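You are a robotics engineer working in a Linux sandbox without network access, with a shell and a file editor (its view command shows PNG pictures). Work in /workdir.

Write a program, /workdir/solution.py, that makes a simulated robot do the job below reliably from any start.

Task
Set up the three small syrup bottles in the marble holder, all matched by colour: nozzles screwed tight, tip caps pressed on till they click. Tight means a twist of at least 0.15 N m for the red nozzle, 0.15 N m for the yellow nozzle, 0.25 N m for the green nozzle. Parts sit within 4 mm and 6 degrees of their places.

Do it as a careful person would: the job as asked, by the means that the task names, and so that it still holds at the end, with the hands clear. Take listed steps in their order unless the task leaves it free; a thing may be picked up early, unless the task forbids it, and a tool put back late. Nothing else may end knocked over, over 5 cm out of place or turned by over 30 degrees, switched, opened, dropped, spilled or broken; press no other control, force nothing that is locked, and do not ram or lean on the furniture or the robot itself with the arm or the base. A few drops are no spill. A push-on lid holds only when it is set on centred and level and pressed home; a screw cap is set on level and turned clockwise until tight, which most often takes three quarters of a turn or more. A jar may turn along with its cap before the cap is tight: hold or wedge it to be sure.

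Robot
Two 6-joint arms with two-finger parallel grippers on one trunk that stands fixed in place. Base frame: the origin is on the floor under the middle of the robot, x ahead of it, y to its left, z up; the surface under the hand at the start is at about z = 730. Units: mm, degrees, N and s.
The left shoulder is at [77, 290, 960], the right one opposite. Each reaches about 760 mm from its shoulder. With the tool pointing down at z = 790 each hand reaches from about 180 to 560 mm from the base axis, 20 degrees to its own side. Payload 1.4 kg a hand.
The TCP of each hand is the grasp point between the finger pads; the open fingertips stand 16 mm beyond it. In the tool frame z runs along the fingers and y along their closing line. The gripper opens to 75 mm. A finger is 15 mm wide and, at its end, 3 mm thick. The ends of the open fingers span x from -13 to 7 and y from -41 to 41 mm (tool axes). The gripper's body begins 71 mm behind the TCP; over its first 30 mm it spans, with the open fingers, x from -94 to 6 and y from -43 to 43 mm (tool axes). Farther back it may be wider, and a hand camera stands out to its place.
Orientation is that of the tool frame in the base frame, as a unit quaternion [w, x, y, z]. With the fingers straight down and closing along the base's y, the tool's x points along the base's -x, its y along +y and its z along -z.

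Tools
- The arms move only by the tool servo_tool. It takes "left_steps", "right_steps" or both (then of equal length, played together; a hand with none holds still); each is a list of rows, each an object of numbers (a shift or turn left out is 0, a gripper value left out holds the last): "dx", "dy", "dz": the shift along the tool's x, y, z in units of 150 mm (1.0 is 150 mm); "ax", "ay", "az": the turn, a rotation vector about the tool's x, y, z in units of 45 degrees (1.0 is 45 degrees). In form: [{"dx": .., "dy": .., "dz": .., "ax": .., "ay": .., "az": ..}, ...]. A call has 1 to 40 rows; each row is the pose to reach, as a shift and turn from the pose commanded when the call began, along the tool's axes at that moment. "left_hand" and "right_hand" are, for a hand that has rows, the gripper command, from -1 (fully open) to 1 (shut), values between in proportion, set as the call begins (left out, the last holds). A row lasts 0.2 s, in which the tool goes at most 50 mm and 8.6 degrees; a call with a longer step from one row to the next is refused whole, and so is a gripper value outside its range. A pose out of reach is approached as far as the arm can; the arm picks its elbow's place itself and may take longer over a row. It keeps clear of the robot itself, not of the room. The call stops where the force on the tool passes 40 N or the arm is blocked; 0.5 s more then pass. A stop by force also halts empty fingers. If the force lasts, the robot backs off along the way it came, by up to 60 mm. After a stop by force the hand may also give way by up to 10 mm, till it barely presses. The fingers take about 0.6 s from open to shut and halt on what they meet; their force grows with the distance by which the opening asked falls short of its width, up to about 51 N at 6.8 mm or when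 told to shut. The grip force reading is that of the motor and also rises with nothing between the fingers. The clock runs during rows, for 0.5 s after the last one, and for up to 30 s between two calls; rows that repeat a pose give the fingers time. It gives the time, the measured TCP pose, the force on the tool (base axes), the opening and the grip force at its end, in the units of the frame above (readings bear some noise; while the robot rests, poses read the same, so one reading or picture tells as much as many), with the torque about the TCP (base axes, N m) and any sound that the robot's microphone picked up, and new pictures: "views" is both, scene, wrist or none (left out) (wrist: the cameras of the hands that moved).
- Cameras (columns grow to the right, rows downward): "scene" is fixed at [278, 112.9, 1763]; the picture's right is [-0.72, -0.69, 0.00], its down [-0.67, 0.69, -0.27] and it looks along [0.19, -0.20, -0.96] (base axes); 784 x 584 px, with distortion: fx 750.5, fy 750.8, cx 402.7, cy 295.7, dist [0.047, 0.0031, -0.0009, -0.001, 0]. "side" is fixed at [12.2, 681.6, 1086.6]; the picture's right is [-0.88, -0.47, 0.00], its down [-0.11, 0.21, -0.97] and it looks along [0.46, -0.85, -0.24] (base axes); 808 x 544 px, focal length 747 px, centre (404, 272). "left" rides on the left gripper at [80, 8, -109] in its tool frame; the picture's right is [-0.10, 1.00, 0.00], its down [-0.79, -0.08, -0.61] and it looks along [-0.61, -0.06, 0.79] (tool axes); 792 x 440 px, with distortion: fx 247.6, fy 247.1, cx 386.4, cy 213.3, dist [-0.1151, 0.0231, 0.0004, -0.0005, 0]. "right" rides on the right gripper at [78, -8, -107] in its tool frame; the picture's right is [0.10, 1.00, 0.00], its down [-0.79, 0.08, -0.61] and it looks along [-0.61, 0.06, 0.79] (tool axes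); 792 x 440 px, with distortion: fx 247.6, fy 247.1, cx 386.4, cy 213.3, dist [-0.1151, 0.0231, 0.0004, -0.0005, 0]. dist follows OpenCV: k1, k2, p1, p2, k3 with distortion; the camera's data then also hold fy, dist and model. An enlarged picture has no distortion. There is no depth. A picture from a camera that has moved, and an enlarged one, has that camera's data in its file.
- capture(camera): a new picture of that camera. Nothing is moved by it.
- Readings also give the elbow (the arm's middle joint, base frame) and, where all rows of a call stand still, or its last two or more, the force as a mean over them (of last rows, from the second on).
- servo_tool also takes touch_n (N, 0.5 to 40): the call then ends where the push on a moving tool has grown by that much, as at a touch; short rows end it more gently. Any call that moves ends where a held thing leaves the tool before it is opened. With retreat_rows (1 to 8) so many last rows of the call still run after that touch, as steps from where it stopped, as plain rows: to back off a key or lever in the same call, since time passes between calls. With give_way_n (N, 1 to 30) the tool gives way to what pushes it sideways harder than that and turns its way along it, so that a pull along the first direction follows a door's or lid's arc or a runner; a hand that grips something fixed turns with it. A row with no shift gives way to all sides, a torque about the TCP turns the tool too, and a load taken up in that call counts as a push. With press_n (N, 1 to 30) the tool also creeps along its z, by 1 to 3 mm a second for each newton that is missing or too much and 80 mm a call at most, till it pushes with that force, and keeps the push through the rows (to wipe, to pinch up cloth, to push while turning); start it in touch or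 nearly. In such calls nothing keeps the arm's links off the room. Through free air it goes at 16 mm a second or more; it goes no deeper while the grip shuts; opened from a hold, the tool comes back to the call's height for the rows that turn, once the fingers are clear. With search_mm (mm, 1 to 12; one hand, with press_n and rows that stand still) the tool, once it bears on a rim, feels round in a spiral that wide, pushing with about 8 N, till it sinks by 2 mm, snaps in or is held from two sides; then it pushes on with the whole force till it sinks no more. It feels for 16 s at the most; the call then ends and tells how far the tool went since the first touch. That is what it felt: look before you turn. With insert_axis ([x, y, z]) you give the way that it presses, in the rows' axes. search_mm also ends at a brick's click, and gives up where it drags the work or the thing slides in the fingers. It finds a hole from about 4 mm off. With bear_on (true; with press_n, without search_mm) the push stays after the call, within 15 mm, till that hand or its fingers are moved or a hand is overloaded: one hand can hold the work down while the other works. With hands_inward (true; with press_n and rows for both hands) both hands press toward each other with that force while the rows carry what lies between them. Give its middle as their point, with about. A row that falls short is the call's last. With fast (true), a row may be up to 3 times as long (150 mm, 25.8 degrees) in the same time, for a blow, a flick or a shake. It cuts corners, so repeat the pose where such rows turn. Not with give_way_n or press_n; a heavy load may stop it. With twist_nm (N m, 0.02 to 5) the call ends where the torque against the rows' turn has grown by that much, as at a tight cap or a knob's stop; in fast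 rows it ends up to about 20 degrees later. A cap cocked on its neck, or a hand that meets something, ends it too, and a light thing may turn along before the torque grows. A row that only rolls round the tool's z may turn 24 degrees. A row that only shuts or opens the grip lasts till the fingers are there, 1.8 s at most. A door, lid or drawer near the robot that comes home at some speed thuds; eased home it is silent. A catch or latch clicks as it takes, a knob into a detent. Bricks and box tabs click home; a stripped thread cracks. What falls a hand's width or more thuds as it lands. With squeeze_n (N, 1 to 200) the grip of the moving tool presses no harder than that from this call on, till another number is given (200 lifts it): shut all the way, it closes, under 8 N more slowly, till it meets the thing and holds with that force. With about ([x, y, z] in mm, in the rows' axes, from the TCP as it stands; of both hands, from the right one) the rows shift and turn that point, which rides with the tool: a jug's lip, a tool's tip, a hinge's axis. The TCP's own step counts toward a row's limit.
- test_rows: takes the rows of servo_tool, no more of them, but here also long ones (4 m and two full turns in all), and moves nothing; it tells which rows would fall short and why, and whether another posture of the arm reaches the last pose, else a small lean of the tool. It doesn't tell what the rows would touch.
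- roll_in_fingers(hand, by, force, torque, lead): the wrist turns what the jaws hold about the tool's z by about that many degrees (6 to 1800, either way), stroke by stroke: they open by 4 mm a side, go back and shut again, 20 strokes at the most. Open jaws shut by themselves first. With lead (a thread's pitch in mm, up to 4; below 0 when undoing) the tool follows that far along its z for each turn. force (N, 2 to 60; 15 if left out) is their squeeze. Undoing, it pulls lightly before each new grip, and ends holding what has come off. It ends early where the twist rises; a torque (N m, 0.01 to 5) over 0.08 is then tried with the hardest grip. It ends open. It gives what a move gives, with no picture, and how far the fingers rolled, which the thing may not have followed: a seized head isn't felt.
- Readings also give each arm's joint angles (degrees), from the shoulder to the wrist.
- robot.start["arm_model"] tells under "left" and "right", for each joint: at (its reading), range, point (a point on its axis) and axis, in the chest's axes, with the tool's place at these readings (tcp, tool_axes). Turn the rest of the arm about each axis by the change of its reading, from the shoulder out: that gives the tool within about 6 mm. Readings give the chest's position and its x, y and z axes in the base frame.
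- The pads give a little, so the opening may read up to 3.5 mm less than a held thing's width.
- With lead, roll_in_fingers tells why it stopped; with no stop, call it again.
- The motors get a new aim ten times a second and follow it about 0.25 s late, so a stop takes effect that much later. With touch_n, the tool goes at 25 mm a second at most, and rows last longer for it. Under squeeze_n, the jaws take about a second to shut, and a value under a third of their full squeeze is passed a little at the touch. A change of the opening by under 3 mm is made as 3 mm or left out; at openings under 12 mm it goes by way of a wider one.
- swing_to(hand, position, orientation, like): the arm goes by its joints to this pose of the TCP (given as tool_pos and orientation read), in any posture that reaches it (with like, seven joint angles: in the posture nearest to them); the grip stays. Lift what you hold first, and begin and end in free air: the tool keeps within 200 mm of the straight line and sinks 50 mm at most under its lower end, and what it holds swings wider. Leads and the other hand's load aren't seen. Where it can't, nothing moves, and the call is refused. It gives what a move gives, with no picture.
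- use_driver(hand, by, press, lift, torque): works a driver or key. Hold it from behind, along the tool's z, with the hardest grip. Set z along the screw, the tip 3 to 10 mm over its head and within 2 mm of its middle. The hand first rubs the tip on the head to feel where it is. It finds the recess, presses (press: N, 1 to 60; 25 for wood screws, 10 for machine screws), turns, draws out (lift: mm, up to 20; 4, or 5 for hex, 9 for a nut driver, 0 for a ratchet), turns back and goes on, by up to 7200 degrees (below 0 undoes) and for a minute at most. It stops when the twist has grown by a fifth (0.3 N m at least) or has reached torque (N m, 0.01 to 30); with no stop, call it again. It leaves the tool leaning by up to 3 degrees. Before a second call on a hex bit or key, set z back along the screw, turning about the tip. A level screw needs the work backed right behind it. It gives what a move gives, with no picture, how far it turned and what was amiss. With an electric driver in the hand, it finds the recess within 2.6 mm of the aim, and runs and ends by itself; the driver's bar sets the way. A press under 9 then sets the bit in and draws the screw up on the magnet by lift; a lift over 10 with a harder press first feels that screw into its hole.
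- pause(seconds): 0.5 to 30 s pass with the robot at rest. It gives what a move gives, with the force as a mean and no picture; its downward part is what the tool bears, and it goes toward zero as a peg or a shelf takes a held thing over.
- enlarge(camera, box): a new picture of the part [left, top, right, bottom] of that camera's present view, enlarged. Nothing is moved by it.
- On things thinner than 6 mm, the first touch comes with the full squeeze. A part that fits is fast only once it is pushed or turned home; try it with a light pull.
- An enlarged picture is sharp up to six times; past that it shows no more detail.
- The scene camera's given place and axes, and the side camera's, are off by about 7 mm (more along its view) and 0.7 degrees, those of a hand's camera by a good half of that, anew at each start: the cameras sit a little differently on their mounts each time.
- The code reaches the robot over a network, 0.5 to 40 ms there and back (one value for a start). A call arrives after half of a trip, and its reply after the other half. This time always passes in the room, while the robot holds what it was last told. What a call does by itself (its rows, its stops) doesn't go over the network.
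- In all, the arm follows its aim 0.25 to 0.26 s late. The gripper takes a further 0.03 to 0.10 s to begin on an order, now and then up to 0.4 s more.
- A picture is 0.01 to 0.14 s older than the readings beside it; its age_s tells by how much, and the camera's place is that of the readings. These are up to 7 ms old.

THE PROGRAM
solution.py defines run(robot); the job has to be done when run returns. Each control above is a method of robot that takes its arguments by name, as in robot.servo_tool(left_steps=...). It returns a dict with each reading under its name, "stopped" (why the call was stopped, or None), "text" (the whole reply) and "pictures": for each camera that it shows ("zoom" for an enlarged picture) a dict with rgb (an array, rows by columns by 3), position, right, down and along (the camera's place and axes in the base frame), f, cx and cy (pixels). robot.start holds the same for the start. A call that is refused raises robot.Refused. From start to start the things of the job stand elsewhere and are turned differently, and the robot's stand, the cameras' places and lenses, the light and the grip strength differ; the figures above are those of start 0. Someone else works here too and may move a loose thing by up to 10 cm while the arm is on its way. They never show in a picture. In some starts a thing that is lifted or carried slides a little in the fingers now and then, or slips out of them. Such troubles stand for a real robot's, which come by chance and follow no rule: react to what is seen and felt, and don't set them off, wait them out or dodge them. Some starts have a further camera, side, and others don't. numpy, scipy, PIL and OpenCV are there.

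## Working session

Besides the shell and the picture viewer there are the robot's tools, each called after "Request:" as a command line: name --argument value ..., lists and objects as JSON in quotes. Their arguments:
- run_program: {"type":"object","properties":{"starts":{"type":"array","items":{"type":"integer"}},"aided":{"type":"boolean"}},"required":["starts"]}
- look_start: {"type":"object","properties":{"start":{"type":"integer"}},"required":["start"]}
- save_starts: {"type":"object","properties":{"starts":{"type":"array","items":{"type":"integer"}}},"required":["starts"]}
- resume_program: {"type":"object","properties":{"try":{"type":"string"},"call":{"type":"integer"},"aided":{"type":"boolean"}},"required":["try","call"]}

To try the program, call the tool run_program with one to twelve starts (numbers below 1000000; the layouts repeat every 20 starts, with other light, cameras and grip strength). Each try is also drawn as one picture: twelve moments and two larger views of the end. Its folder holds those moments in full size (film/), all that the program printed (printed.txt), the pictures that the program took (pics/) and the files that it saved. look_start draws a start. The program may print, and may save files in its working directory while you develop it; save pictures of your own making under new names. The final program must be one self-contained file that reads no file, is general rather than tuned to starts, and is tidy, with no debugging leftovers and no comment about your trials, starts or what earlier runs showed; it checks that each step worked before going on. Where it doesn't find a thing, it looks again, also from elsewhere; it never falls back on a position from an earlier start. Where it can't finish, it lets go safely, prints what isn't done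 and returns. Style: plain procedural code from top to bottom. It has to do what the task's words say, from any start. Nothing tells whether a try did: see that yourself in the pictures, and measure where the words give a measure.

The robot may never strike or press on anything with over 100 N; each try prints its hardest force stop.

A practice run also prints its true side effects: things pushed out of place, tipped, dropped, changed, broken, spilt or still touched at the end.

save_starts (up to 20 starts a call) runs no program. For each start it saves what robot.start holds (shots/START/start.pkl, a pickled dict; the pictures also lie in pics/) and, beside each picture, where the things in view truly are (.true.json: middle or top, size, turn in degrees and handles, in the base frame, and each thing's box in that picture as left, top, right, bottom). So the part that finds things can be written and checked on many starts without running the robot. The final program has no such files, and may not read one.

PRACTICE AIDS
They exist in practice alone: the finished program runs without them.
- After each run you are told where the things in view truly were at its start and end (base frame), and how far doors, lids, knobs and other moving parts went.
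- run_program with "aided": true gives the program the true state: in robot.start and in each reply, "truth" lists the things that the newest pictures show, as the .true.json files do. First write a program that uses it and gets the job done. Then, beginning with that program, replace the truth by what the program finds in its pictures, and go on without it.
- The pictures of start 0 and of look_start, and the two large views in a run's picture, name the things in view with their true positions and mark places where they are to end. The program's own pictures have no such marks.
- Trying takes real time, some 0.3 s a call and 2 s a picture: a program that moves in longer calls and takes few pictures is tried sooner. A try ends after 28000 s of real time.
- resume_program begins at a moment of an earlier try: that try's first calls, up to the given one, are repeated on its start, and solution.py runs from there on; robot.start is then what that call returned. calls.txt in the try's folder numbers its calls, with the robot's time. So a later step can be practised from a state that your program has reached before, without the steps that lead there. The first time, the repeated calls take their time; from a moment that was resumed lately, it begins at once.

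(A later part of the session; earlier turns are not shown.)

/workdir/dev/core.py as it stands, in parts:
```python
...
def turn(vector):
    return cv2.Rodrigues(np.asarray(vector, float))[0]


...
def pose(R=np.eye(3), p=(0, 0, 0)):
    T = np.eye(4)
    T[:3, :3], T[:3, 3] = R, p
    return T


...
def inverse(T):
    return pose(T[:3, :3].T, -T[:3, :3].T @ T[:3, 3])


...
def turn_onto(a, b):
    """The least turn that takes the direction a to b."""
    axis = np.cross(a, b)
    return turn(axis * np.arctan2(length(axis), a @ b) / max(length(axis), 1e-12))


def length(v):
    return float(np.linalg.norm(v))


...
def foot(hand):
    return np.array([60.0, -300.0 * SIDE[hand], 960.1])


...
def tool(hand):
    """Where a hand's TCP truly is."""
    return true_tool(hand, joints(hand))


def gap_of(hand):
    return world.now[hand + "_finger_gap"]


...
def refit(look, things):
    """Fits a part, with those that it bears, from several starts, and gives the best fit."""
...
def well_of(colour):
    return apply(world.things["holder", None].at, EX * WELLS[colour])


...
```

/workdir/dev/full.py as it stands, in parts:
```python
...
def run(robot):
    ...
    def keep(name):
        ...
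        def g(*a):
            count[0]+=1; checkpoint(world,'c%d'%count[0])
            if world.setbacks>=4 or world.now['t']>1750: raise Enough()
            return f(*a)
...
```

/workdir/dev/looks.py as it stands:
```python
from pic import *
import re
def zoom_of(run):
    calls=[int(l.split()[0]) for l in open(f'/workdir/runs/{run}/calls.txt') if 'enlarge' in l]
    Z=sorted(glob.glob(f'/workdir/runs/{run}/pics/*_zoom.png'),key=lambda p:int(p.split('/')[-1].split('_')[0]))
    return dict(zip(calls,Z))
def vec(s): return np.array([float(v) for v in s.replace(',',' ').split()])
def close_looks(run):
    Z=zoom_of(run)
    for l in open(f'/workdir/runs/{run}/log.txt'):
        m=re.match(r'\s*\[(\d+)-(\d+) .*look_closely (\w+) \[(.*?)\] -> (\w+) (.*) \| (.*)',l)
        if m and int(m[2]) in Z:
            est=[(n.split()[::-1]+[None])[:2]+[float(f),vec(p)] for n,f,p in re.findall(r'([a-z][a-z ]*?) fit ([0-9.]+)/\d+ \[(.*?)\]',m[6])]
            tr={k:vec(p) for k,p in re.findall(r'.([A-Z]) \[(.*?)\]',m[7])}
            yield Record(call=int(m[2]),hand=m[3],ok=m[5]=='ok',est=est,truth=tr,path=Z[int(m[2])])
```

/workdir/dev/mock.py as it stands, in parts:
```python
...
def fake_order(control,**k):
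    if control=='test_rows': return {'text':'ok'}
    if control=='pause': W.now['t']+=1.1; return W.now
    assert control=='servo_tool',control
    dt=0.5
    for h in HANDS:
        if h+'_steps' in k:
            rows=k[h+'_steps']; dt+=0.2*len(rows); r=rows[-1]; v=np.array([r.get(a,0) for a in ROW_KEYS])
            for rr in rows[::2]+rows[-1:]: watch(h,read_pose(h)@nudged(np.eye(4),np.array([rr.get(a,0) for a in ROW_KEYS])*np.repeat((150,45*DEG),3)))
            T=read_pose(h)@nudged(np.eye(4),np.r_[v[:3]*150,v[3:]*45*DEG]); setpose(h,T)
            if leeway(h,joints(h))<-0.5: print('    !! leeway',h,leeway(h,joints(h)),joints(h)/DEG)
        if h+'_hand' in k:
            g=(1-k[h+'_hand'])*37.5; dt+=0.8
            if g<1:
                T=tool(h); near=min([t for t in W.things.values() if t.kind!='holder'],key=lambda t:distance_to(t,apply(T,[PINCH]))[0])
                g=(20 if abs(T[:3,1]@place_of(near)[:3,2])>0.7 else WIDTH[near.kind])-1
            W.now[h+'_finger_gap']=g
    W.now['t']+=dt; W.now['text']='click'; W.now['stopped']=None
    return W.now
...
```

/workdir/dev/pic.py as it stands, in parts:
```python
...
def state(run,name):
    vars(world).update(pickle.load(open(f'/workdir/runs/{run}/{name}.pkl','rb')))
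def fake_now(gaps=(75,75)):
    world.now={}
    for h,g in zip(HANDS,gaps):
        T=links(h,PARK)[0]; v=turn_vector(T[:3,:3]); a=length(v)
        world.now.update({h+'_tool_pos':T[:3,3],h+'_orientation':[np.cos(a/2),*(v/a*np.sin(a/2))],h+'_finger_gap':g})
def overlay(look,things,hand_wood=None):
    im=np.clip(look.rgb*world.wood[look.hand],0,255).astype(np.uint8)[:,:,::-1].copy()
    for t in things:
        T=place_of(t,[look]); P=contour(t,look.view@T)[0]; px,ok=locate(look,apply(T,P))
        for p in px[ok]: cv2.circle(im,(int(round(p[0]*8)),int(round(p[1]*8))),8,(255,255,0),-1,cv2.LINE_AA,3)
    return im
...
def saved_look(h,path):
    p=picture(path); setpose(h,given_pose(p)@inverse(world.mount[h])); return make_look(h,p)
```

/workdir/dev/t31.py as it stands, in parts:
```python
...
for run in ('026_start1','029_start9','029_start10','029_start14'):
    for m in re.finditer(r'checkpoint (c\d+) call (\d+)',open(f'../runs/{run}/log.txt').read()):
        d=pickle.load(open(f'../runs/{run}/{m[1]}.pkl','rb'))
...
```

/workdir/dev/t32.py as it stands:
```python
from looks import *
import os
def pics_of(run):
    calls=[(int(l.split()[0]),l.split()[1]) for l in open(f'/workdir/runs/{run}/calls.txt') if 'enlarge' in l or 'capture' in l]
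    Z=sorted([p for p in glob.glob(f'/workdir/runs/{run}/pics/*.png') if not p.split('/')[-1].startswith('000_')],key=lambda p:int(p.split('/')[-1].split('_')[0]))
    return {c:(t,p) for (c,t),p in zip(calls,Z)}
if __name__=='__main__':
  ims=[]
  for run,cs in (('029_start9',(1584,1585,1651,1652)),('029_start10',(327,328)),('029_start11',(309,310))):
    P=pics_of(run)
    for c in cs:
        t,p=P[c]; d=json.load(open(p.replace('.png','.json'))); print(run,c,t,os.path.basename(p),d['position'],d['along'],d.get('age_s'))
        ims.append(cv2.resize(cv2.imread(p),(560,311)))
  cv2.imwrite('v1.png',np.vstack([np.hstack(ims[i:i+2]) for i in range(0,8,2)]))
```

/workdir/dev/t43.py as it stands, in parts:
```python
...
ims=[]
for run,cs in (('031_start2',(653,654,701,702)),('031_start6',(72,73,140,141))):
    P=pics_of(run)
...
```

```bash
cd /workdir/dev; cat > t66.py <<'E'
from t32 import *
import re
num=lambda s:np.array([float(v) for v in re.findall(r'-?\d+\.?\d*',s)])
res=[]; ims=[]
for run in ('034_start15','034_start13','034_start3','034_start12','031_start2','031_start5','031_start7'):
    P=pics_of(run); cp=None
    for l in open(f'../runs/{run}/log.txt'):
        if l.startswith('checkpoint'): cp=l.split()[1]
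        if "'holder']" in l and '-> ok' in l and '-H' in l:
            call=int(re.match(r' *\[\d+-(\d+)',l).group(1)); hand=l.split()[4]; col=re.search(r"\['(\w+) nozzle",l).group(1)
            b=[num(x) for x in re.findall(r'\[([-\d. ,]+)\]',l[l.index('-> ok'):])]
            if len(b)<6: continue
            state(run,cp); fake_now(); world.now[hand+'_finger_gap']=38
            look=saved_look(hand,P[call][1]); n,bt,c=[world.things[k,col] for k in('nozzle','bottle','cap')]; H=world.things['holder',None]
            n.hand=hand; n.sd=HELD_SD; ax=(b[0]-b[1])/length(b[0]-b[1]); n.at=inverse(look.tool)@pose(turn_onto(UP,ax),b[0])
            yaw=np.radians(num(l[l.rindex(' y'):])[0]); tb=b[4]+(b[4]-b[3])*60/67; err=(b[0]+b[1]*0+UP*19.3+ax*0-b[3]+ (b[0]*0.44+b[1]*0.56-b[4]))/2
            ideal=b[5][:2]+turn(UP*yaw)[:2,0]*WELLS[col]+err[:2]
            out=(ideal-foot(hand)[:2]); out/=length(out); M=np.array([out,(-out[1],out[0])])
            s='%s %d %s %s tilt %3.0f dz %4.1f'%(run[4:],call,hand[0],col[0],-np.arcsin(look.tool[2,0])/DEG,err[2]); row=[]
            H0=H.at.copy()
            for sd in (0.3,1.0,3.0):
                H.at=H0.copy(); H.at[2,3]=730; H.sd=np.array([40,40,sd,.002,.002,1.0]); ok=refit(look,[H])
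                d=M@(well_of(col)[:2]-ideal); row+=[*d]; s+=' | %s z%4.1f fit %.2f'%(np.array2string(d,formatter={'float':lambda v:'%4.1f'%v}),H.at[2,3]-730,H.fit)
            print(s); res.append(row)
            if len(ims)<6 and call in(265,392,1130,575,790-13): ims.append(cv2.resize(overlay(look,[H,n,bt]),(792,440)))
res=np.array(res); print(res.mean(0),res.std(0))
cv2.imwrite('v1.png',np.vstack([np.hstack(ims[:2]),np.hstack(ims[2:4])]))
E
timeout 250 python3 t66.py
```

```text
start15 265 r g tilt  50 dz -5.0 | [ 1.7 -0.5] z 0.0 fit 0.63 | [ 0.7 -0.4] z 0.6 fit 0.66 | [-2.0 -0.7] z 2.5 fit 0.71
start15 280 r g tilt  52 dz -4.6 | [ 0.0  4.3] z-0.0 fit 0.57 | [ 0.2  4.5] z-0.2 fit 0.57 | [-2.2 -1.1] z 3.7 fit 0.62
start15 295 r g tilt  53 dz -4.5 | [ 1.0  2.4] z 0.0 fit 0.55 | [-0.7 -0.4] z 2.0 fit 0.59 | [-2.0 -0.8] z 3.1 fit 0.67
start15 312 r g tilt  54 dz -4.4 | [ 3.6 -0.3] z 0.0 fit 0.61 | [ 0.4  0.1] z 1.6 fit 0.63 | [-1.2 -0.7] z 3.0 fit 0.71
start15 392 r g tilt  50 dz -5.4 | [ 2.6 -0.4] z 0.0 fit 0.62 | [ 1.7 -0.3] z 0.5 fit 0.66 | [-1.5 -0.7] z 2.9 fit 0.73
start15 403 r g tilt  53 dz -5.4 | [-0.3  2.2] z 0.0 fit 0.59 | [-1.4 -0.8] z 1.8 fit 0.60 | [-2.9 -1.7] z 3.1 fit 0.72
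start15 420 r g tilt  53 dz -4.6 | [-0.3 -0.3] z 0.1 fit 0.53 | [ 1.2  2.8] z 0.2 fit 0.57 | [-1.7 -0.8] z 3.3 fit 0.67
start15 438 r g tilt  54 dz -4.5 | [ 3.1 -0.7] z 0.0 fit 0.58 | [-0.5 -0.9] z 2.1 fit 0.70 | [-1.7 -1.4] z 3.0 fit 0.72
start15 777 l y tilt  19 dz -2.7 | [ 1.0  0.6] z 0.2 fit 0.86 | [ 0.6  0.5] z 1.5 fit 0.95 | [ 0.4  0.4] z 2.4 fit 0.95
start15 1094 l r tilt   5 dz -3.6 | [ 0.4  0.3] z 0.0 fit 0.94 | [ 0.3  0.4] z 0.7 fit 0.92 | [ 0.2  0.3] z 1.3 fit 0.92
start15 1130 l g tilt  35 dz -3.6 | [ 2.3  0.1] z 0.0 fit 0.42 | [ 2.2  0.1] z 0.2 fit 0.50 | [ 0.2 -0.2] z 2.4 fit 0.50
start13 326 r g tilt  34 dz -6.0 | [ 0.8 -0.5] z 0.1 fit 0.69 | [ 0.7 -0.5] z 0.2 fit 0.68 | [ 0.6 -0.5] z 0.4 fit 0.71
start13 575 r y tilt  44 dz -6.3 | [ 1.0 -0.7] z 0.0 fit 0.83 | [ 1.0 -0.7] z 0.0 fit 0.85 | [ 1.1 -0.6] z-0.0 fit 0.83
start13 588 r y tilt  45 dz -6.2 | [-0.0  0.0] z 0.0 fit 0.96 | [-0.1  0.0] z 0.1 fit 0.96 | [-0.0  0.0] z 0.1 fit 0.96
start13 601 r y tilt  46 dz -6.2 | [ 0.3 -0.4] z-0.1 fit 0.75 | [ 0.4 -0.4] z-0.1 fit 0.75 | [ 0.4 -0.4] z-0.2 fit 0.78
start13 614 r y tilt  45 dz -6.8 | [ 0.7 -0.4] z-0.1 fit 0.81 | [ 0.8 -0.5] z-0.2 fit 0.79 | [ 0.8 -0.5] z-0.2 fit 0.79
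start13 859 l r tilt  44 dz -4.6 | [-5.7 -1.9] z 0.0 fit 0.53 | [-6.0 -2.1] z 0.6 fit 0.50 | [-2.8 -0.5] z 3.0 fit 0.74
start3 258 l r tilt  39 dz -4.3 | [ 1.2  1.6] z 0.4 fit 0.46 | [ 0.5  0.1] z 2.2 fit 0.63 | [ 0.4  0.1] z 2.3 fit 0.63
start3 519 l y tilt  29 dz -3.7 | [ 1.3  2.6] z 0.2 fit 0.63 | [ 0.7  2.1] z 1.5 fit 0.73 | [-0.2  0.9] z 3.7 fit 0.83
start3 820 l g tilt  23 dz -1.7 | [ 3.4  2.4] z-0.0 fit 0.79 | [ 3.4  2.4] z-0.0 fit 0.79 | [ 1.8  1.1] z 4.2 fit 0.93
start12 287 l g tilt  34 dz -2.4 | [ 3.9  1.7] z 0.0 fit 0.32 | [ 3.8  1.6] z 0.2 fit 0.32 | [ 1.0  0.3] z 3.7 fit 0.55
start12 532 l y tilt  19 dz -2.6 | [ 1.8  0.6] z 0.1 fit 0.79 | [ 1.4  0.3] z 1.5 fit 0.88 | [ 0.9 -0.0] z 3.2 fit 0.98
start12 791 l r tilt   5 dz -3.6 | [ 1.2  1.2] z 0.1 fit 0.97 | [ 0.9  1.3] z 1.1 fit 0.97 | [ 0.8  1.3] z 1.8 fit 0.97
start2 363 r r tilt  24 dz -2.2 | [ 3.3  0.5] z 0.4 fit 0.55 | [ 1.5 -0.4] z 2.9 fit 0.80 | [ 1.3 -0.4] z 3.3 fit 0.81
start2 630 r y tilt  29 dz -3.2 | [-5.8 -1.6] z 0.0 fit 0.19 | [-10.5  2.4] z-1.6 fit 0.28 | [-4.1  1.8] z 3.7 fit 0.30
start2 944 l g tilt  25 dz -5.3 | [ 0.5  0.8] z 0.0 fit 0.74 | [ 0.2  0.6] z 0.9 fit 0.78 | [-0.3  0.1] z 2.7 fit 0.85
start5 276 l r tilt  44 dz -4.3 | [ 3.7  1.0] z 0.3 fit 0.46 | [ 0.5  0.1] z 2.0 fit 0.70 | [ 0.1 -0.0] z 2.3 fit 0.72
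start5 539 l y tilt  49 dz -5.1 | [ 3.7  0.2] z 0.1 fit 0.55 | [-0.2  0.3] z 2.5 fit 0.75 | [-1.3  0.1] z 2.9 fit 0.78
start5 867 r g tilt  34 dz -4.2 | [ 1.0 -0.2] z 0.0 fit 0.66 | [ 0.6 -0.1] z 0.7 fit 0.70 | [-0.1  0.1] z 2.3 fit 0.76
start7 364 l r tilt  39 dz -2.7 | [ 1.4 -0.6] z-0.0 fit 0.45 | [ 1.1 -0.3] z 0.6 fit 0.50 | [ 0.3  0.3] z 3.5 fit 0.80
start7 664 l y tilt  24 dz -3.0 | [ 1.4  0.8] z 0.1 fit 0.78 | [ 1.0  0.5] z 1.4 fit 0.89 | [ 0.7  0.3] z 2.6 fit 0.89
start7 942 r g tilt  20 dz -3.5 | [ 1.5 -0.8] z 0.1 fit 0.67 | [ 1.2 -0.7] z 1.1 fit 0.77 | [ 1.0 -0.5] z 1.9 fit 0.77
[ 1.11  0.44  0.24  0.36 -0.36 -0.14] [2.16 1.32 2.47 1.29 1.42 0.74]
```

View /workdir/dev/v1.png

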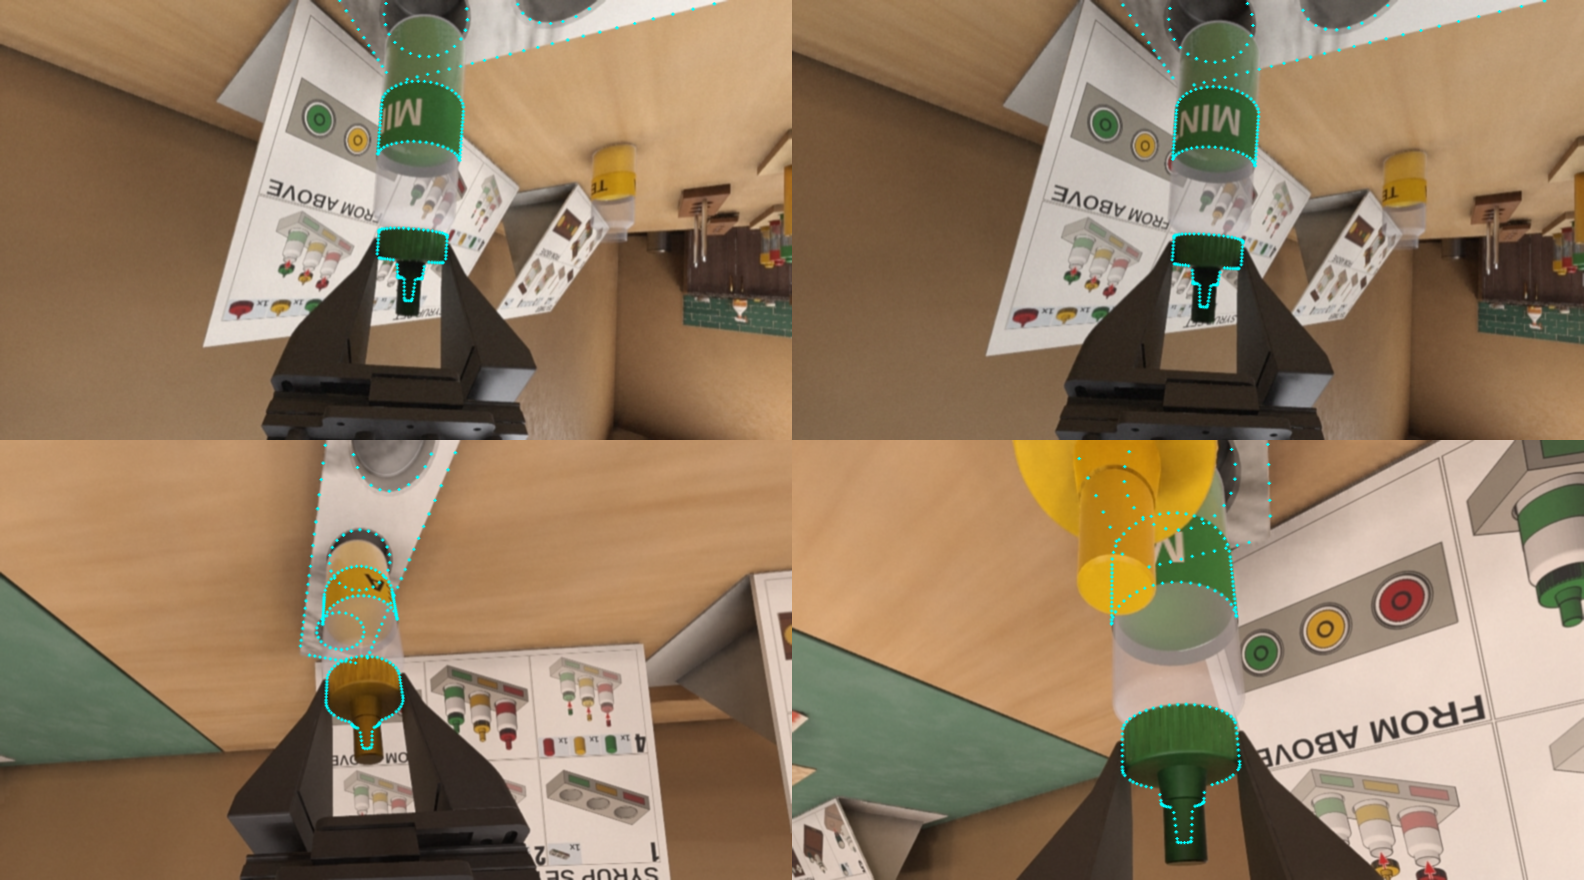

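```bash
cd /workdir; ls; wc -l src/*.py; cat src/g_job.py
```

```text
dev
pics
runs
shots
solution.py
src
src_029
src_old1
start0
  179 src/a_kin.py
  632 src/b_vis.py
  165 src/c_move.py
  217 src/d_plan.py
  179 src/e_grip.py
  283 src/f_act.py
  307 src/g_job.py
  152 src/h_run.py
    4 src/z_dev.py
 2118 total
# ---------------------------------------------------------------- the nozzle

TIGHTENING_TORQUE = 0.46


def make_room(thing):
    """Moves a loose part from the middle between the arms off to a side."""
    parts = [part for part in resting_things([thing]) if part.bearer is None and part.kind != "holder"]
    for part in sorted(parts, key=lambda part: length((part.at[:3, 3] - BETWEEN_ARMS)[:2]))[:3]:
        options = [(cost + length(spot - part.at[:3, 3]) / 12, spot) for cost, spot in free_spots([part])
                   if abs(spot[1]) > max(190, abs(part.at[1, 3]) + 50)]
        for _, spot in sorted(options, key=lambda option: option[0])[:15:3]:
            if best_grip(part, np.r_[spot[:2], part.at[2, 3]], upright=False):
                return move_over(part, spot)
    raise Trouble(f"there is no room to work on the {thing.colour} bottle")


def stand_for_work(thing, loose_parts):
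    """Sees to it that a bottle, or a nozzle with it, stands where both hands can work on it."""
    for _ in range(5):
        spot = best_work_spot(thing, loose_parts)
        if spot is not None:
            break
        make_room(thing)
    else:
        raise Trouble(f"there is no room to work on the {thing.colour} bottle")
    if length((spot - thing.at[:3, 3])[:2]) > 5:
        move_over(thing, spot)
    if length((spot - thing.at[:3, 3])[:2]) > 15:
        raise Trouble(f"the {name_of(thing)} is out of reach")


def screw_path(nozzle, angle, push, step=8 * DEG):
    """Tool poses that turn a held nozzle clockwise and push it down by some mm."""
    point = place_of(nozzle)[:3, 3]
    T = placing(tool(nozzle.hand), nozzle.at, point)
    return [shift(0, 0, -push - PITCH * a / (2 * np.pi)) @ swung(T, point, -a) for a in between(0, angle, step)]


def aims_off(hand, distance):
    """Where to aim, try after try: twice at the very spot, then this far to each side of it."""
    across = tool(hand)[:3, 1] * (1 - UP)
    return [distance * way for way in (0 * UP, 0 * UP, np.cross(UP, across), np.cross(across, UP), across, -across)]


def turn_left_to(hand, heading):
    """How far a hand can still turn clockwise before it has this heading."""
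    T = tool(hand)
    return -swing_angle(hand, T, swung(T, T[:3, 3], heading - heading_of(T)))


def set_nozzle_on(nozzle, bottle, cap):
    """Takes a nozzle to its bottle, and turns it on the rim till it drops onto the thread."""
    stand_for_work(bottle, [nozzle, cap])
    spot = bottle.at[:3, 3].copy()
    arcs = {hand: screwing_arc(hand, spot, [nozzle, bottle]) for hand in HANDS}
    hands = [hand for hand in HANDS if len(arcs[hand]) >= min(10, max(map(len, arcs.values())))]
    hand = fetch(nozzle, spot + UP * NOZZLE_SEAT, hands, [0])
    above = bottle.at[:3, 3] + UP * (NECK_TOP + 14)
    if length((above - spot)[:2]) > 15 or not arcs[hand]:
        raise Trouble(f"the {name_of(bottle)} has been moved")
    T = placing(tool(hand), nozzle.at, above)
    travel(hand, swung(T, above, arcs[hand][0] - heading_of(T)))
    for offset in aims_off(hand, 1.8):
        check_held(nozzle)
        look_around(hand)
        if length(bottle.at[:2, 3] - above[:2]) > 25:
            raise Trouble(f"the {name_of(bottle)} has been moved")
        look_closely(hand, [nozzle, bottle])
        line_up(nozzle, 0, bottle.at[:3, 3] + UP * (NECK_TOP + 2) + offset)
        note('lined', hand, nozzle)
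        start = tool(hand)
        bear(hand, [shift(0, 0, -8) @ start])
        bear(hand, screw_path(nozzle, 30 * DEG, 5))
        note('turned', hand, nozzle)
        check_held(nozzle)
        if height_of(nozzle) < NECK_TOP - 4.5:
            bottle.bearer, bottle.at, bottle.sd = nozzle, shift(0, 0, -NOZZLE_SEAT - 3), FIXED_SD
            nozzle.origin = place_of(nozzle)
            relax(hand)
            follow(hand, screw_path(nozzle, max(turn_left_to(hand, arcs[hand][-1]), 10 * DEG), 15))
            note('ran', hand, nozzle)
            let_go(nozzle, 56)
            return withdraw(hand)
        relax(hand)
        move(hand, shift(0, 0, 10) @ tool(hand))
        move(hand, shift(0, 0, 12) @ start)
    raise Trouble(f"the {name_of(nozzle)} doesn't go onto its bottle")


def steady(nozzle, cap):
    """One hand takes hold of a nozzle's bottle from the side; gives the plan of that hold."""
    for _ in range(3):
        spot = np.r_[nozzle.at[:2, 3], TABLE]
        hold = best_hold(spot, stack_of(nozzle))
        if hold is None:
            stand_for_work(nozzle, [cap])
            continue
        world.last_grip = hold.pose
        make_ready(hold.hand, OPENING["bottle"])
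        travel(hold.hand, hold.pose @ shift(0, 0, -40))
        look_around(hold.hand)
        if length(nozzle.at[:2, 3] - spot[:2]) < 15:
            look_closely(hold.hand, [nozzle])
            settle(hold.hand, shift(*nozzle.at[:2, 3] - spot[:2], 0) @ hold.pose, 1.2)
            if abs(set_gap(hold.hand, 0) - WIDTH["bottle"]) > 5:
                break
            follow(hold.hand, [shift(0, 0, -2.5) @ tool(hold.hand)])
            return hold
    raise Trouble(f"the {nozzle.colour} bottle can't be held")


def grip_again(hand, nozzle, heading):
    """Takes a new hold of a nozzle on its bottle, the open fingers being round it or just above."""
    start, goal = (pinch("nozzle", nozzle.at, h, 0) for h in (heading_of(tool(hand)), heading))
    follow(hand, [swung(start, nozzle.at[:3, 3], a) for a in between(0, swing_angle(hand, start, goal), 8 * DEG)])
    look_closely(hand, [nozzle])
    settle(hand, pinch("nozzle", nozzle.at, heading, 0), 2, 2)
    shut_on(hand, nozzle, 200)


def twist_on(hand):
    """The clockwise twist between the hands, as both of them feel it."""
    return (world.now[hand + "_ft_torque"][2] - world.now[other_hand(hand) + "_ft_torque"][2]) / 2


def tightening_stroke(nozzle, heading):
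    """Turns briskly till the nozzle resists, then step by step; tells whether it has become tight."""
    hand, at_rest = nozzle.hand, twist_on(nozzle.hand)
    stopped = follow(hand, screw_path(nozzle, turn_left_to(hand, heading), 2, 5 * DEG), twist_nm=0.15)
    note('stroke', hand, nozzle)
    left = turn_left_to(hand, heading)
    for T in screw_path(nozzle, left + 3 * DEG, 1, 2.5 * DEG) if stopped and left > 0 else ():
        send(hand, [links(hand, joints_for(hand, T))[0]] * 2)
        note('step %.2f' % (twist_on(hand) - at_rest), hand, nozzle)
        if twist_on(hand) - at_rest > TIGHTENING_TORQUE:
            return True
    return False


def tighten(nozzle, bottle, cap):
    """One hand holds the bottle while the other turns its nozzle till it is tight."""
    hold = steady(nozzle, cap)
    hand, tight = other_hand(hold.hand), False
    set_gap(hand, 54)
    travel(hand, shift(0, 0, 25) @ pinch("nozzle", nozzle.at, hold.arc[0], 0))
    look_closely(hand, [nozzle])
    for _ in range(22):
        grip_again(hand, nozzle, hold.arc[0])
        tight = tightening_stroke(nozzle, hold.arc[-1])
        let_go(nozzle, 54)
        if tight or gap_of(hold.hand) < WIDTH["bottle"] - 5:
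            break
    if not tight or height_of(nozzle) > NOZZLE_SEAT + 7:
        raise Trouble(f"the {name_of(nozzle)} doesn't get tight")
    world.tight.add(nozzle.colour)
    nozzle.at[2, 3], bottle.at = TABLE + NOZZLE_SEAT, shift(0, 0, -NOZZLE_SEAT)
    withdraw(hand)
    park(hand)
    relax(hold.hand)
    set_gap(hold.hand, OPENING["bottle"])
    withdraw(hold.hand)


# ---------------------------------------------------------------- the cap

CAP_TILTS = TILTS[TILTS > -12 * DEG]


def gauge_cap(cap):
    """Measures how a cap sits in the fingers, from which it may have been squeezed some way."""
    look = zoom_on(cap.hand, apply(place_of(cap), box(*[(-16, 16)] * 3)))
    twins = [new_thing("cap", cap.colour, shift(0.8 * off, 0, 0.6 * off) @ cap.at, cap.hand, HELD_SD)
             for off in (0, -3, 3, -6, 6)]
    for twin in twins:
        adjust([look], [twin], (3, 3, 3, 2, 1.5, 1.2))
    best = max(twins, key=lambda twin: twin.fit)
    if best.fit > 0.3:
        cap.at, cap.fit = best.at, best.fit


def sight_nozzle(cap, nozzle):
    """Holds a cap behind and beside its nozzle, where the shut fingers hide neither, and measures both."""
    hand = cap.hand
    for _ in range(3):
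        seat = nozzle.at[:3, 3] + UP * CAP_SEAT
        T = place_for(cap, seat)
        across, back = T[:3, 1], np.cross(T[:3, 1], UP)
        options = [shift(*way * back + side * across + rise * UP) @ T
                   for way, rise in ((35, 22), (15, 22), (15, 45)) for side in (-40, 40)]
        T = options[np.argmin([pose_cost(hand, option, WIDTH["cap"]) + k // 2 * 10
                               for k, option in enumerate(options)])]
        near = length(step_between(tool(hand), T) * np.repeat((1, 100), 3)) < 70
        if near and pose_cost(hand, T, WIDTH["cap"]) < np.inf:
            move(hand, T)
        else:
            travel(hand, T)
        check_held(cap)
        look_around(hand)
        if length(nozzle.at[:2, 3] - seat[:2]) < 12:
            gauge_cap(cap)
            return look_closely(hand, [nozzle])
    raise Trouble(f"the {nozzle.colour} bottle keeps changing its place")


def has_clicked():
    return "snap" in world.heard or "click" in world.heard


def push_home(cap, tip):
    """Pushes a cap ever harder onto a tip, keeping the soft wrist upright; tells whether the tip has gone in."""
    hand, world.heard = cap.hand, ""
    T = placing(tool(hand), cap.at @ shift(0, 0, -10), tip)
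    for _ in range(26):
        error, clicked = step_between(tool(hand), T), has_clicked()
        if lag_of(hand) > 12 and error[2] < 5.5 or length(error[:2]) > 6:
            return False
        stopped = send(hand, [nudged(world.aim[hand], 0.7 * np.r_[error[:2], -6, error[3:]])])
        note('press lag %.0f' % lag_of(hand), hand, cap)
        if clicked or stopped or "out of reach" in world.now["text"] or world.now[hand + "_wrist_force"][2] > 24:
            break
    return error[2] > 5.5


def pinch_higher(cap, tip):
    """Lets a cap settle on its tip and takes it again by its upper end, so that the fingers clear the nozzle."""
    hand, origin = cap.hand, cap.origin
    let_go(cap, 22)
    cap.at[:3, 3] = tip
    settle(hand, shift(*tip + 5 * UP - apply(tool(hand), PINCH)) @ tool(hand), 1, 2)
    shut_on(hand, cap)
    cap.origin = origin


def press_cap_on(nozzle, bottle, cap):
    """Sets a tip cap on its nozzle, and presses till it is heard to click."""
    hand = fetch(cap, nozzle.at[:3, 3] + UP * CAP_SEAT, tilts=CAP_TILTS)
    note('fetched', hand, cap)
    for attempt in range(6):
        sight_nozzle(cap, nozzle)
        note('sighted fit %.2f along %.1f' % (cap.fit, (cap.at[:3, 3] - PINCH) @ cap.at[:3, 2]), hand, cap)
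        tip = nozzle.at[:3, 3] + UP * NOZZLE_TIP + aims_off(hand, 2.2)[attempt]
        line_up(cap, -10, tip + 2.5 * UP)
        note('cap lined', hand, cap)
        if push_home(cap, tip) and not has_clicked():
            pinch_higher(cap, tip)
            note('pinched higher', hand, cap)
            push_home(cap, tip)
        if has_clicked():
            let_go(cap, 30)
            cap.bearer, cap.at, cap.sd = nozzle, shift(0, 0, CAP_SEAT), FIXED_SD
            return withdraw(hand)
        relax(hand)
        move(hand, shift(0, 0, tip[2] + 24 - place_of(cap)[2, 3]) @ tool(hand))
        check_held(cap)
    raise Trouble(f"the {name_of(cap)} doesn't click on")


# ---------------------------------------------------------------- the holder

def well_of(colour):
    return apply(world.things["holder", None].at, EX * WELLS[colour])


def confirm_seat(nozzle):
    """Tells whether a nozzle stands where the well of its colour puts it; from then on the holder bears it."""
    holder, seat = world.things["holder", None], shift(WELLS[nozzle.colour], 0, WELL_FLOOR + NOZZLE_SEAT)
    offset = (nozzle.at - holder.at @ seat)[:3, 3]
    if length(offset[:2]) < 12 and offset[2] < 10:
        nozzle.bearer, nozzle.at, nozzle.sd = holder, seat, FIXED_SD
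    return nozzle.bearer is holder


def seat_bottle(nozzle, bottle, cap):
    """Carries a finished bottle by its nozzle into the well that bears its colour."""
    holder, seat = world.things["holder", None], UP * (WELL_FLOOR + NOZZLE_SEAT)
    if confirm_seat(nozzle):
        return
    hand = fetch(nozzle, well_of(nozzle.colour) + seat)
    for _ in range(4):
        well = well_of(nozzle.colour)
        bring(nozzle, well + seat, HOLDER_HEIGHT - WELL_FLOOR + 14)
        look_around(hand)
        if length(well_of(nozzle.colour) - well) < 15:
            break
    for _ in range(4):
        look_closely(hand, [nozzle, bottle, holder])
        line_up(nozzle, -NOZZLE_SEAT, well_of(nozzle.colour) + UP * (HOLDER_HEIGHT + 2), 1.2)
        note('over well', hand, bottle)
        bear(hand, line(tool(hand), shift(0, 0, -16) @ tool(hand), 5))
        note('in well', hand, bottle)
        check_held(nozzle)
        if height_of(bottle) < HOLDER_RIM - 4:
            bear(hand, line(tool(hand), shift(0, 0, WELL_FLOOR - 7 - height_of(bottle)) @ tool(hand), 6))
            note('on floor', hand, bottle)
            let_go(nozzle, 56)
            nozzle.at[2, 3] = TABLE + seat[2]
            withdraw(hand)
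            look_closely(hand, [nozzle])
            if confirm_seat(nozzle):
                return
            break
        relax(hand)
        move(hand, shift(0, 0, HOLDER_HEIGHT + 14 - height_of(bottle)) @ tool(hand))
    raise Trouble(f"the {name_of(bottle)} doesn't go into its well")
```

```bash
cd /workdir; cat src/f_act.py
```

```text
# ---------------------------------------------------------------- looking again

def seek(looks, thing):
    """Seeks a resting part afresh in these pictures, at the height at which it was."""
    if thing.kind == "holder":
        found = detect_holder(looks)
    else:
        found = detect(looks, thing.kind, thing.colour, height_of(thing) * (len(stack_of(thing)) > 1))
    if found is None or found.fit < 0.5:
        return False
    if thing.kind == "holder":
        turned = (found.at[:3, 0] @ thing.at[:3, 0]) + label_evidence(looks, found) < 0
        found.at = found.at @ spin(UP * np.pi * turned)
    thing.at, thing.sd = found.at, found.sd
    return True


def look_around(hand):
    """Checks that the parts near a hand are where they were, and follows those that have been moved."""
    look = take_look(hand)
    for thing in resting_things():
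        if thing.bearer is None and length((thing.at - look.eye)[:3, 3]) < 380:
            twin = new_thing(thing.kind, thing.colour, thing.at, sd=thing.sd)
            adjust([look], [twin], (7, 3, 1.5))
            if twin.shown > 25 and twin.fit < 0.3:
                seek([look], thing)
            elif twin.fit > 0.6 and length((twin.at - thing.at)[:3, 3]) > 5:
                thing.at = twin.at


def refit(look, things):
    """Fits a part, with those that it bears, from several starts, and gives the best fit."""
    thing, results = things[0], []
    start, narrow, wide = thing.at, (4, 2, 1.2, 1.2), (10, 5, 2.5, 1.2, 1.2)
    offsets = [] if thing.hand else [5 * EX, -5 * EX, 5 * EY, -5 * EY]
    for offset, reaches in [(0 * UP, narrow), (0 * UP, wide)] + [(offset, narrow) for offset in offsets]:
        thing.at = shift(*offset) @ start
        adjust([look], things, reaches)
        results.append((max(part.fit for part in things) - length(offset) / 60, thing.at))
        if results[-1][0] > 0.75 and thing.kind != "holder":
            break
    fit, place = max(results, key=lambda result: result[0])
    thing.fit, thing.at = fit, place if fit > (0.27 if thing.kind == "holder" else 0.4) else start
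    return thing.at is place


def look_closely(hand, things):
    """Fits these parts to an enlarged picture, and gives the picture; they have to be about where expected."""
    shapes = [SYRUP[24:] - UP * drop for drop in (0, 32)]
    points = [apply(place_of(thing), np.vstack(shapes if thing.kind == "bottle" else SOLIDS[thing.kind]))
              for thing in things]
    look = zoom_on(hand, np.vstack([np.vstack(points) + step for step in 5 * np.vstack([np.eye(3), -np.eye(3)])]))
    for thing in things:
        if not (thing.bearer or look and refit(look, [part for part in things if root_of(part) is thing])):
            raise Trouble(f"the {name_of(thing)} isn't seen where it should be")
    return look


# ---------------------------------------------------------------- taking and putting

SQUEEZE = {"bottle": 35, "nozzle": 40, "cap": 35}
AWKWARD = 34.0


def height_of(thing):
    return place_of(thing)[2, 3] - TABLE


def make_ready(hand, gap):
    """Takes the other hand out of the way, and sets the fingers where they come near nothing."""
    mate = other_hand(hand)
    if abs(joints(mate) - PARK).max() > 15 * DEG:
        park(mate)
    if abs(gap - gap_of(hand)) > 3:
        if clearances(*arm_balls(hand, joints(hand), gap), resting_things()).min() < 8:
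            park(hand)
        set_gap(hand, gap)


def shut_on(hand, thing, squeeze=None):
    """Shuts the fingers on a part between them, and checks that they have it."""
    at = inverse(tool(hand)) @ thing.at
    by_ends = abs(at[1, 2]) > 0.7
    gap = set_gap(hand, 0, squeeze or SQUEEZE[thing.kind])
    if not -4.5 < gap - (20 if by_ends else WIDTH[thing.kind]) < 2.5:
        raise Trouble(f"the {hand} hand shut to {gap} mm on the {name_of(thing)}")
    axis = at[:3, 2] * (EY if by_ends else 1 - EY)
    thing.origin, thing.at = thing.at, pose(turn_onto(at[:3, 2], axis) @ at[:3, :3], at[:3, 3] * (1 - EY))
    thing.hand, thing.sd, thing.gap = hand, HELD_SD, gap


def is_held(thing):
    return abs(gap_of(thing.hand) - thing.gap) < 3


def check_held(thing):
    if not is_held(thing):
        raise Trouble(f"the {name_of(thing)} has slipped out of the {thing.hand} hand")


def let_go(thing, gap=None):
    """Opens the fingers on a part that is borne by something else."""
    hand, T = thing.hand, place_of(thing)
    relax(hand)
    set_gap(hand, gap or OPENING[thing.kind])
    axis = T[:3, 2] * (1 - UP if is_lying(T) else UP)
    thing.at, thing.hand = pose(turn_onto(T[:3, 2], axis) @ T[:3, :3], T[:3, 3]), None
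    thing.sd = LYING_SD if is_lying(T) else STANDING_SD if T[2, 3] < TABLE + 50 else MOUNTED_SD


def withdraw(hand):
    """Draws the open fingers back from a part, as far as the arm can without coming near another."""
    def rooms(T):
        balls = arm_balls(hand, joints_for(hand, T), gap_of(hand))
        return np.r_[clearances(*balls, resting_things()), 10 - intrusion(*balls)]

    def is_free(T):
        return leeway(hand, joints_for(hand, T)) > 1 and (rooms(T) > least).all()

    least = np.minimum(rooms(tool(hand)) - 3, 5)
    way = list(takewhile(is_free, [tool(hand) @ shift(0, 0, -back) for back in np.arange(10, STAND_OFF + 1, 10)]))
    if way:
        move(hand, way[-1])


def take(thing, point, upright=True, hands=HANDS, tilts=TILTS):
    """Picks a part up with a grip that can bring it to a point; gives False if there is none."""
    for _ in range(5):
        grip = best_grip(thing, point, upright, hands, tilts)
        if grip is None:
            return False
        hand, planned, world.last_grip = grip.hand, thing.at.copy(), grip.pose
        make_ready(hand, OPENING[thing.kind])
        travel(hand, backed_off(grip.pose))
        look_around(hand)
        if length((thing.at - planned)[:3, 3]) > 12 or thing.at[:3, 2] @ planned[:3, 2] < 0.9:
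            continue
        look = look_closely(hand, [thing])
        T = pose(turn_onto(planned[:3, 2], thing.at[:3, 2]), thing.at[:3, 3]) @ shift(*-planned[:3, 3]) @ grip.pose
        if thing.kind == "cap" and hole_evidence([look], thing) < 0:
            thing.at = thing.at @ spin(EY * np.pi)
            if upright:
                continue
        if approach_cost(hand, T, OPENING[thing.kind], stack_of(thing), 30) == np.inf:
            continue
        move(hand, T @ shift(0, 0, -14))
        if settle(hand, T, 1.2, 3) > 4.5:
            raise Trouble(f"the {hand} hand doesn't get round the {name_of(thing)}")
        shut_on(hand, thing)
        move(hand, shift(0, 0, 10) @ tool(hand))
        check_held(thing)
        return True
    raise Trouble(f"the {name_of(thing)} keeps changing its place")


def place_for(thing, point, up=UP):
    """The best pose in which the hand that holds a part has it at a point."""
    cost, T = best_place(thing.hand, tool(thing.hand), thing, thing.at, point, up)
    if cost == np.inf:
        raise Trouble(f"the {thing.hand} hand can't bring the {name_of(thing)} to its place")
    return T


def bring(thing, point, rise, up=UP):
    """Carries a held part till it is some way above a point, coming from the best side."""
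    travel(thing.hand, shift(0, 0, rise) @ place_for(thing, point, up))
    check_held(thing)


def put_down(thing, spot):
    """Sets a held part on a spot of the table, the same side up as it was taken."""
    hand, up, point = thing.hand, thing.origin[2, :3], np.r_[spot[:2], thing.origin[2, 3]]
    if length(place_of(thing)[:3, 3] - point) > 20:
        bring(thing, point, 10, up)
    T = placing(tool(hand), thing.at, point + 5 * UP, up)
    settle(hand, T, 1.5, 2)
    move(hand, shift(0, 0, -8) @ T, 4)
    let_go(thing)
    thing.at[2, 3] = point[2]
    withdraw(hand)


def move_over(thing, spot):
    if take(thing, np.r_[spot[:2], thing.at[2, 3]], upright=False):
        put_down(thing, spot)


def far_pinch(cap):
    """The hand and pose for the near end of a far cap; rolled, with one fingertip on the table, a hand lies flatter."""
    options, rolls = [], [sign * roll for sign in (-1, 1) for roll in (30, 37, 44, 51)]
    for hand, swing, tilt, roll in product(HANDS, range(-12, 13, 4), range(52, 61, 2), rolls):
        heading = np.arctan2(*(cap.at[:3, 3] - foot(hand))[1::-1])
        T = pointing(heading + swing * DEG, tilt * DEG) @ spin(UP * roll * DEG)
        low = -np.sign(T[2, 1])
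        aside = low * T[:3, 1] * (1 - UP) / length(T[:2, 1])
        tip = cap.at[:3, 3] + 10 * aside - turn(UP * heading) @ (3, 0, 5.5)
        T, skew = shift(*tip) @ T @ shift(*-FINGER_CORNERS[0] - 13 * low * EY), abs(aside @ cap.at[:3, 2])
        if skew < 0.5:
            options.append((pose_cost(hand, T, 26, [cap]) / 3 + abs(roll) + 40 * skew, hand, T))
    cost, hand, T = min(options + [(np.inf, None, None)], key=lambda option: option[0])
    if cost == np.inf:
        raise Trouble(f"the {name_of(cap)} is out of reach")
    return hand, T


def draw_nearer(cap):
    """Draws a cap that is too far for a level grip over the table toward the arm."""
    (hand, T), planned = far_pinch(cap), cap.at[:3, 3].copy()
    make_ready(hand, 26)
    travel(hand, shift(0, 0, 12) @ T @ shift(0, 0, -25))
    look_around(hand)
    if length(cap.at[:3, 3] - planned) > 12:
        return
    look_closely(hand, [cap])
    nearest, T = far_pinch(cap)
    if nearest == hand:
        settle(hand, shift(0, 0, 10) @ T, 1.5, 3)
        note('above', hand, cap)
        move(hand, shift(0, 0, -12) @ T, 4)
        note('laid on', hand, cap)
        set_gap(hand, 0, 20)
        note('shut', hand, cap)
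        stroke = (foot(hand) - cap.at[:3, 3]) * (1 - UP)
        follow(hand, line(tool(hand), shift(*60 * stroke / length(stroke)) @ tool(hand), 6))
        note('drawn', hand, cap)
        set_gap(hand, 26)
        move(hand, shift(0, 0, 25) @ tool(hand) @ shift(0, 0, -15), 8)
        seek([take_look(hand)], cap)
        note('after', hand, cap)


def handier_spot(thing, point, hands, tilts, worst):
    """A spot by way of which a part can come upright to a point, with grips that cost less than worst, or None."""
    options = [(cost + min(abs(length((spot - foot(hand))[:2]) - 370) for hand in hands) / 8
                + length(spot - thing.at[:3, 3]) / 12, spot) for cost, spot in free_spots([thing])]
    best_cost, best, tried = np.inf, None, []
    for cost, spot in sorted(options, key=lambda option: option[0]):
        if len(tried) < 8 and cost + 40 < best_cost and all(length(spot - other) > 45 for other in tried):
            tried.append(spot)
            first = best_grip(thing, np.r_[spot[:2], thing.at[2, 3]], upright=False)
            with supposing(thing, first.result if first else thing.at):
                second = first and first.cost < worst and best_grip(thing, point, True, hands, tilts)
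            if second and second.cost < worst and cost + first.cost + second.cost < best_cost:
                best_cost, best = cost + first.cost + second.cost, spot
    return best


def fetch(thing, point, hands=HANDS, tilts=TILTS):
    """Picks a part up so that it can stand at a point; if that is awkward, it is first moved to a handier spot."""
    for _ in range(6):
        grip = best_grip(thing, point, True, hands, tilts)
        cost = grip.cost if grip else np.inf
        spot = handier_spot(thing, point, hands, tilts, cost - 12) if cost > AWKWARD else None
        if spot is not None:
            move_over(thing, spot)
        elif grip is None and thing.kind == "cap":
            draw_nearer(thing)
        elif take(thing, point, True, hands, tilts):
            return thing.hand
    raise Trouble(f"the {name_of(thing)} can't be taken the right way round")


def line_up(thing, mouth, point, tolerance=0.7):
    """Eases a held part down till its mouth, a point on its axis, is at a point.

    The joints stick when they stand, so the part is steered while it sinks.
    """
    hand, at = thing.hand, thing.at @ shift(0, 0, mouth)
    move(hand, placing(tool(hand), at, point + 12 * UP))
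    come_to_rest(hand)
    world.aim[hand] = read_pose(hand)
    for step in range(14):
        T, wanted = tool(hand), placing(tool(hand), at, point)
        x, y, z = point - (T @ at)[:3, 3]
        if z > -0.5 or lag_of(hand) > 10:
            break
        down = 3 if np.hypot(x, y) < tolerance else min(3, -z / 3) if z < -3.5 or step > 10 else 0
        if length(step_between(T, wanted)[3:]) > 1.2 * DEG and z < -5:
            bear(hand, [shift(0, 0, -z - down) @ wanted])
        else:
            bear(hand, [shift(0.7 * x, 0.7 * y, -down) @ T])
```

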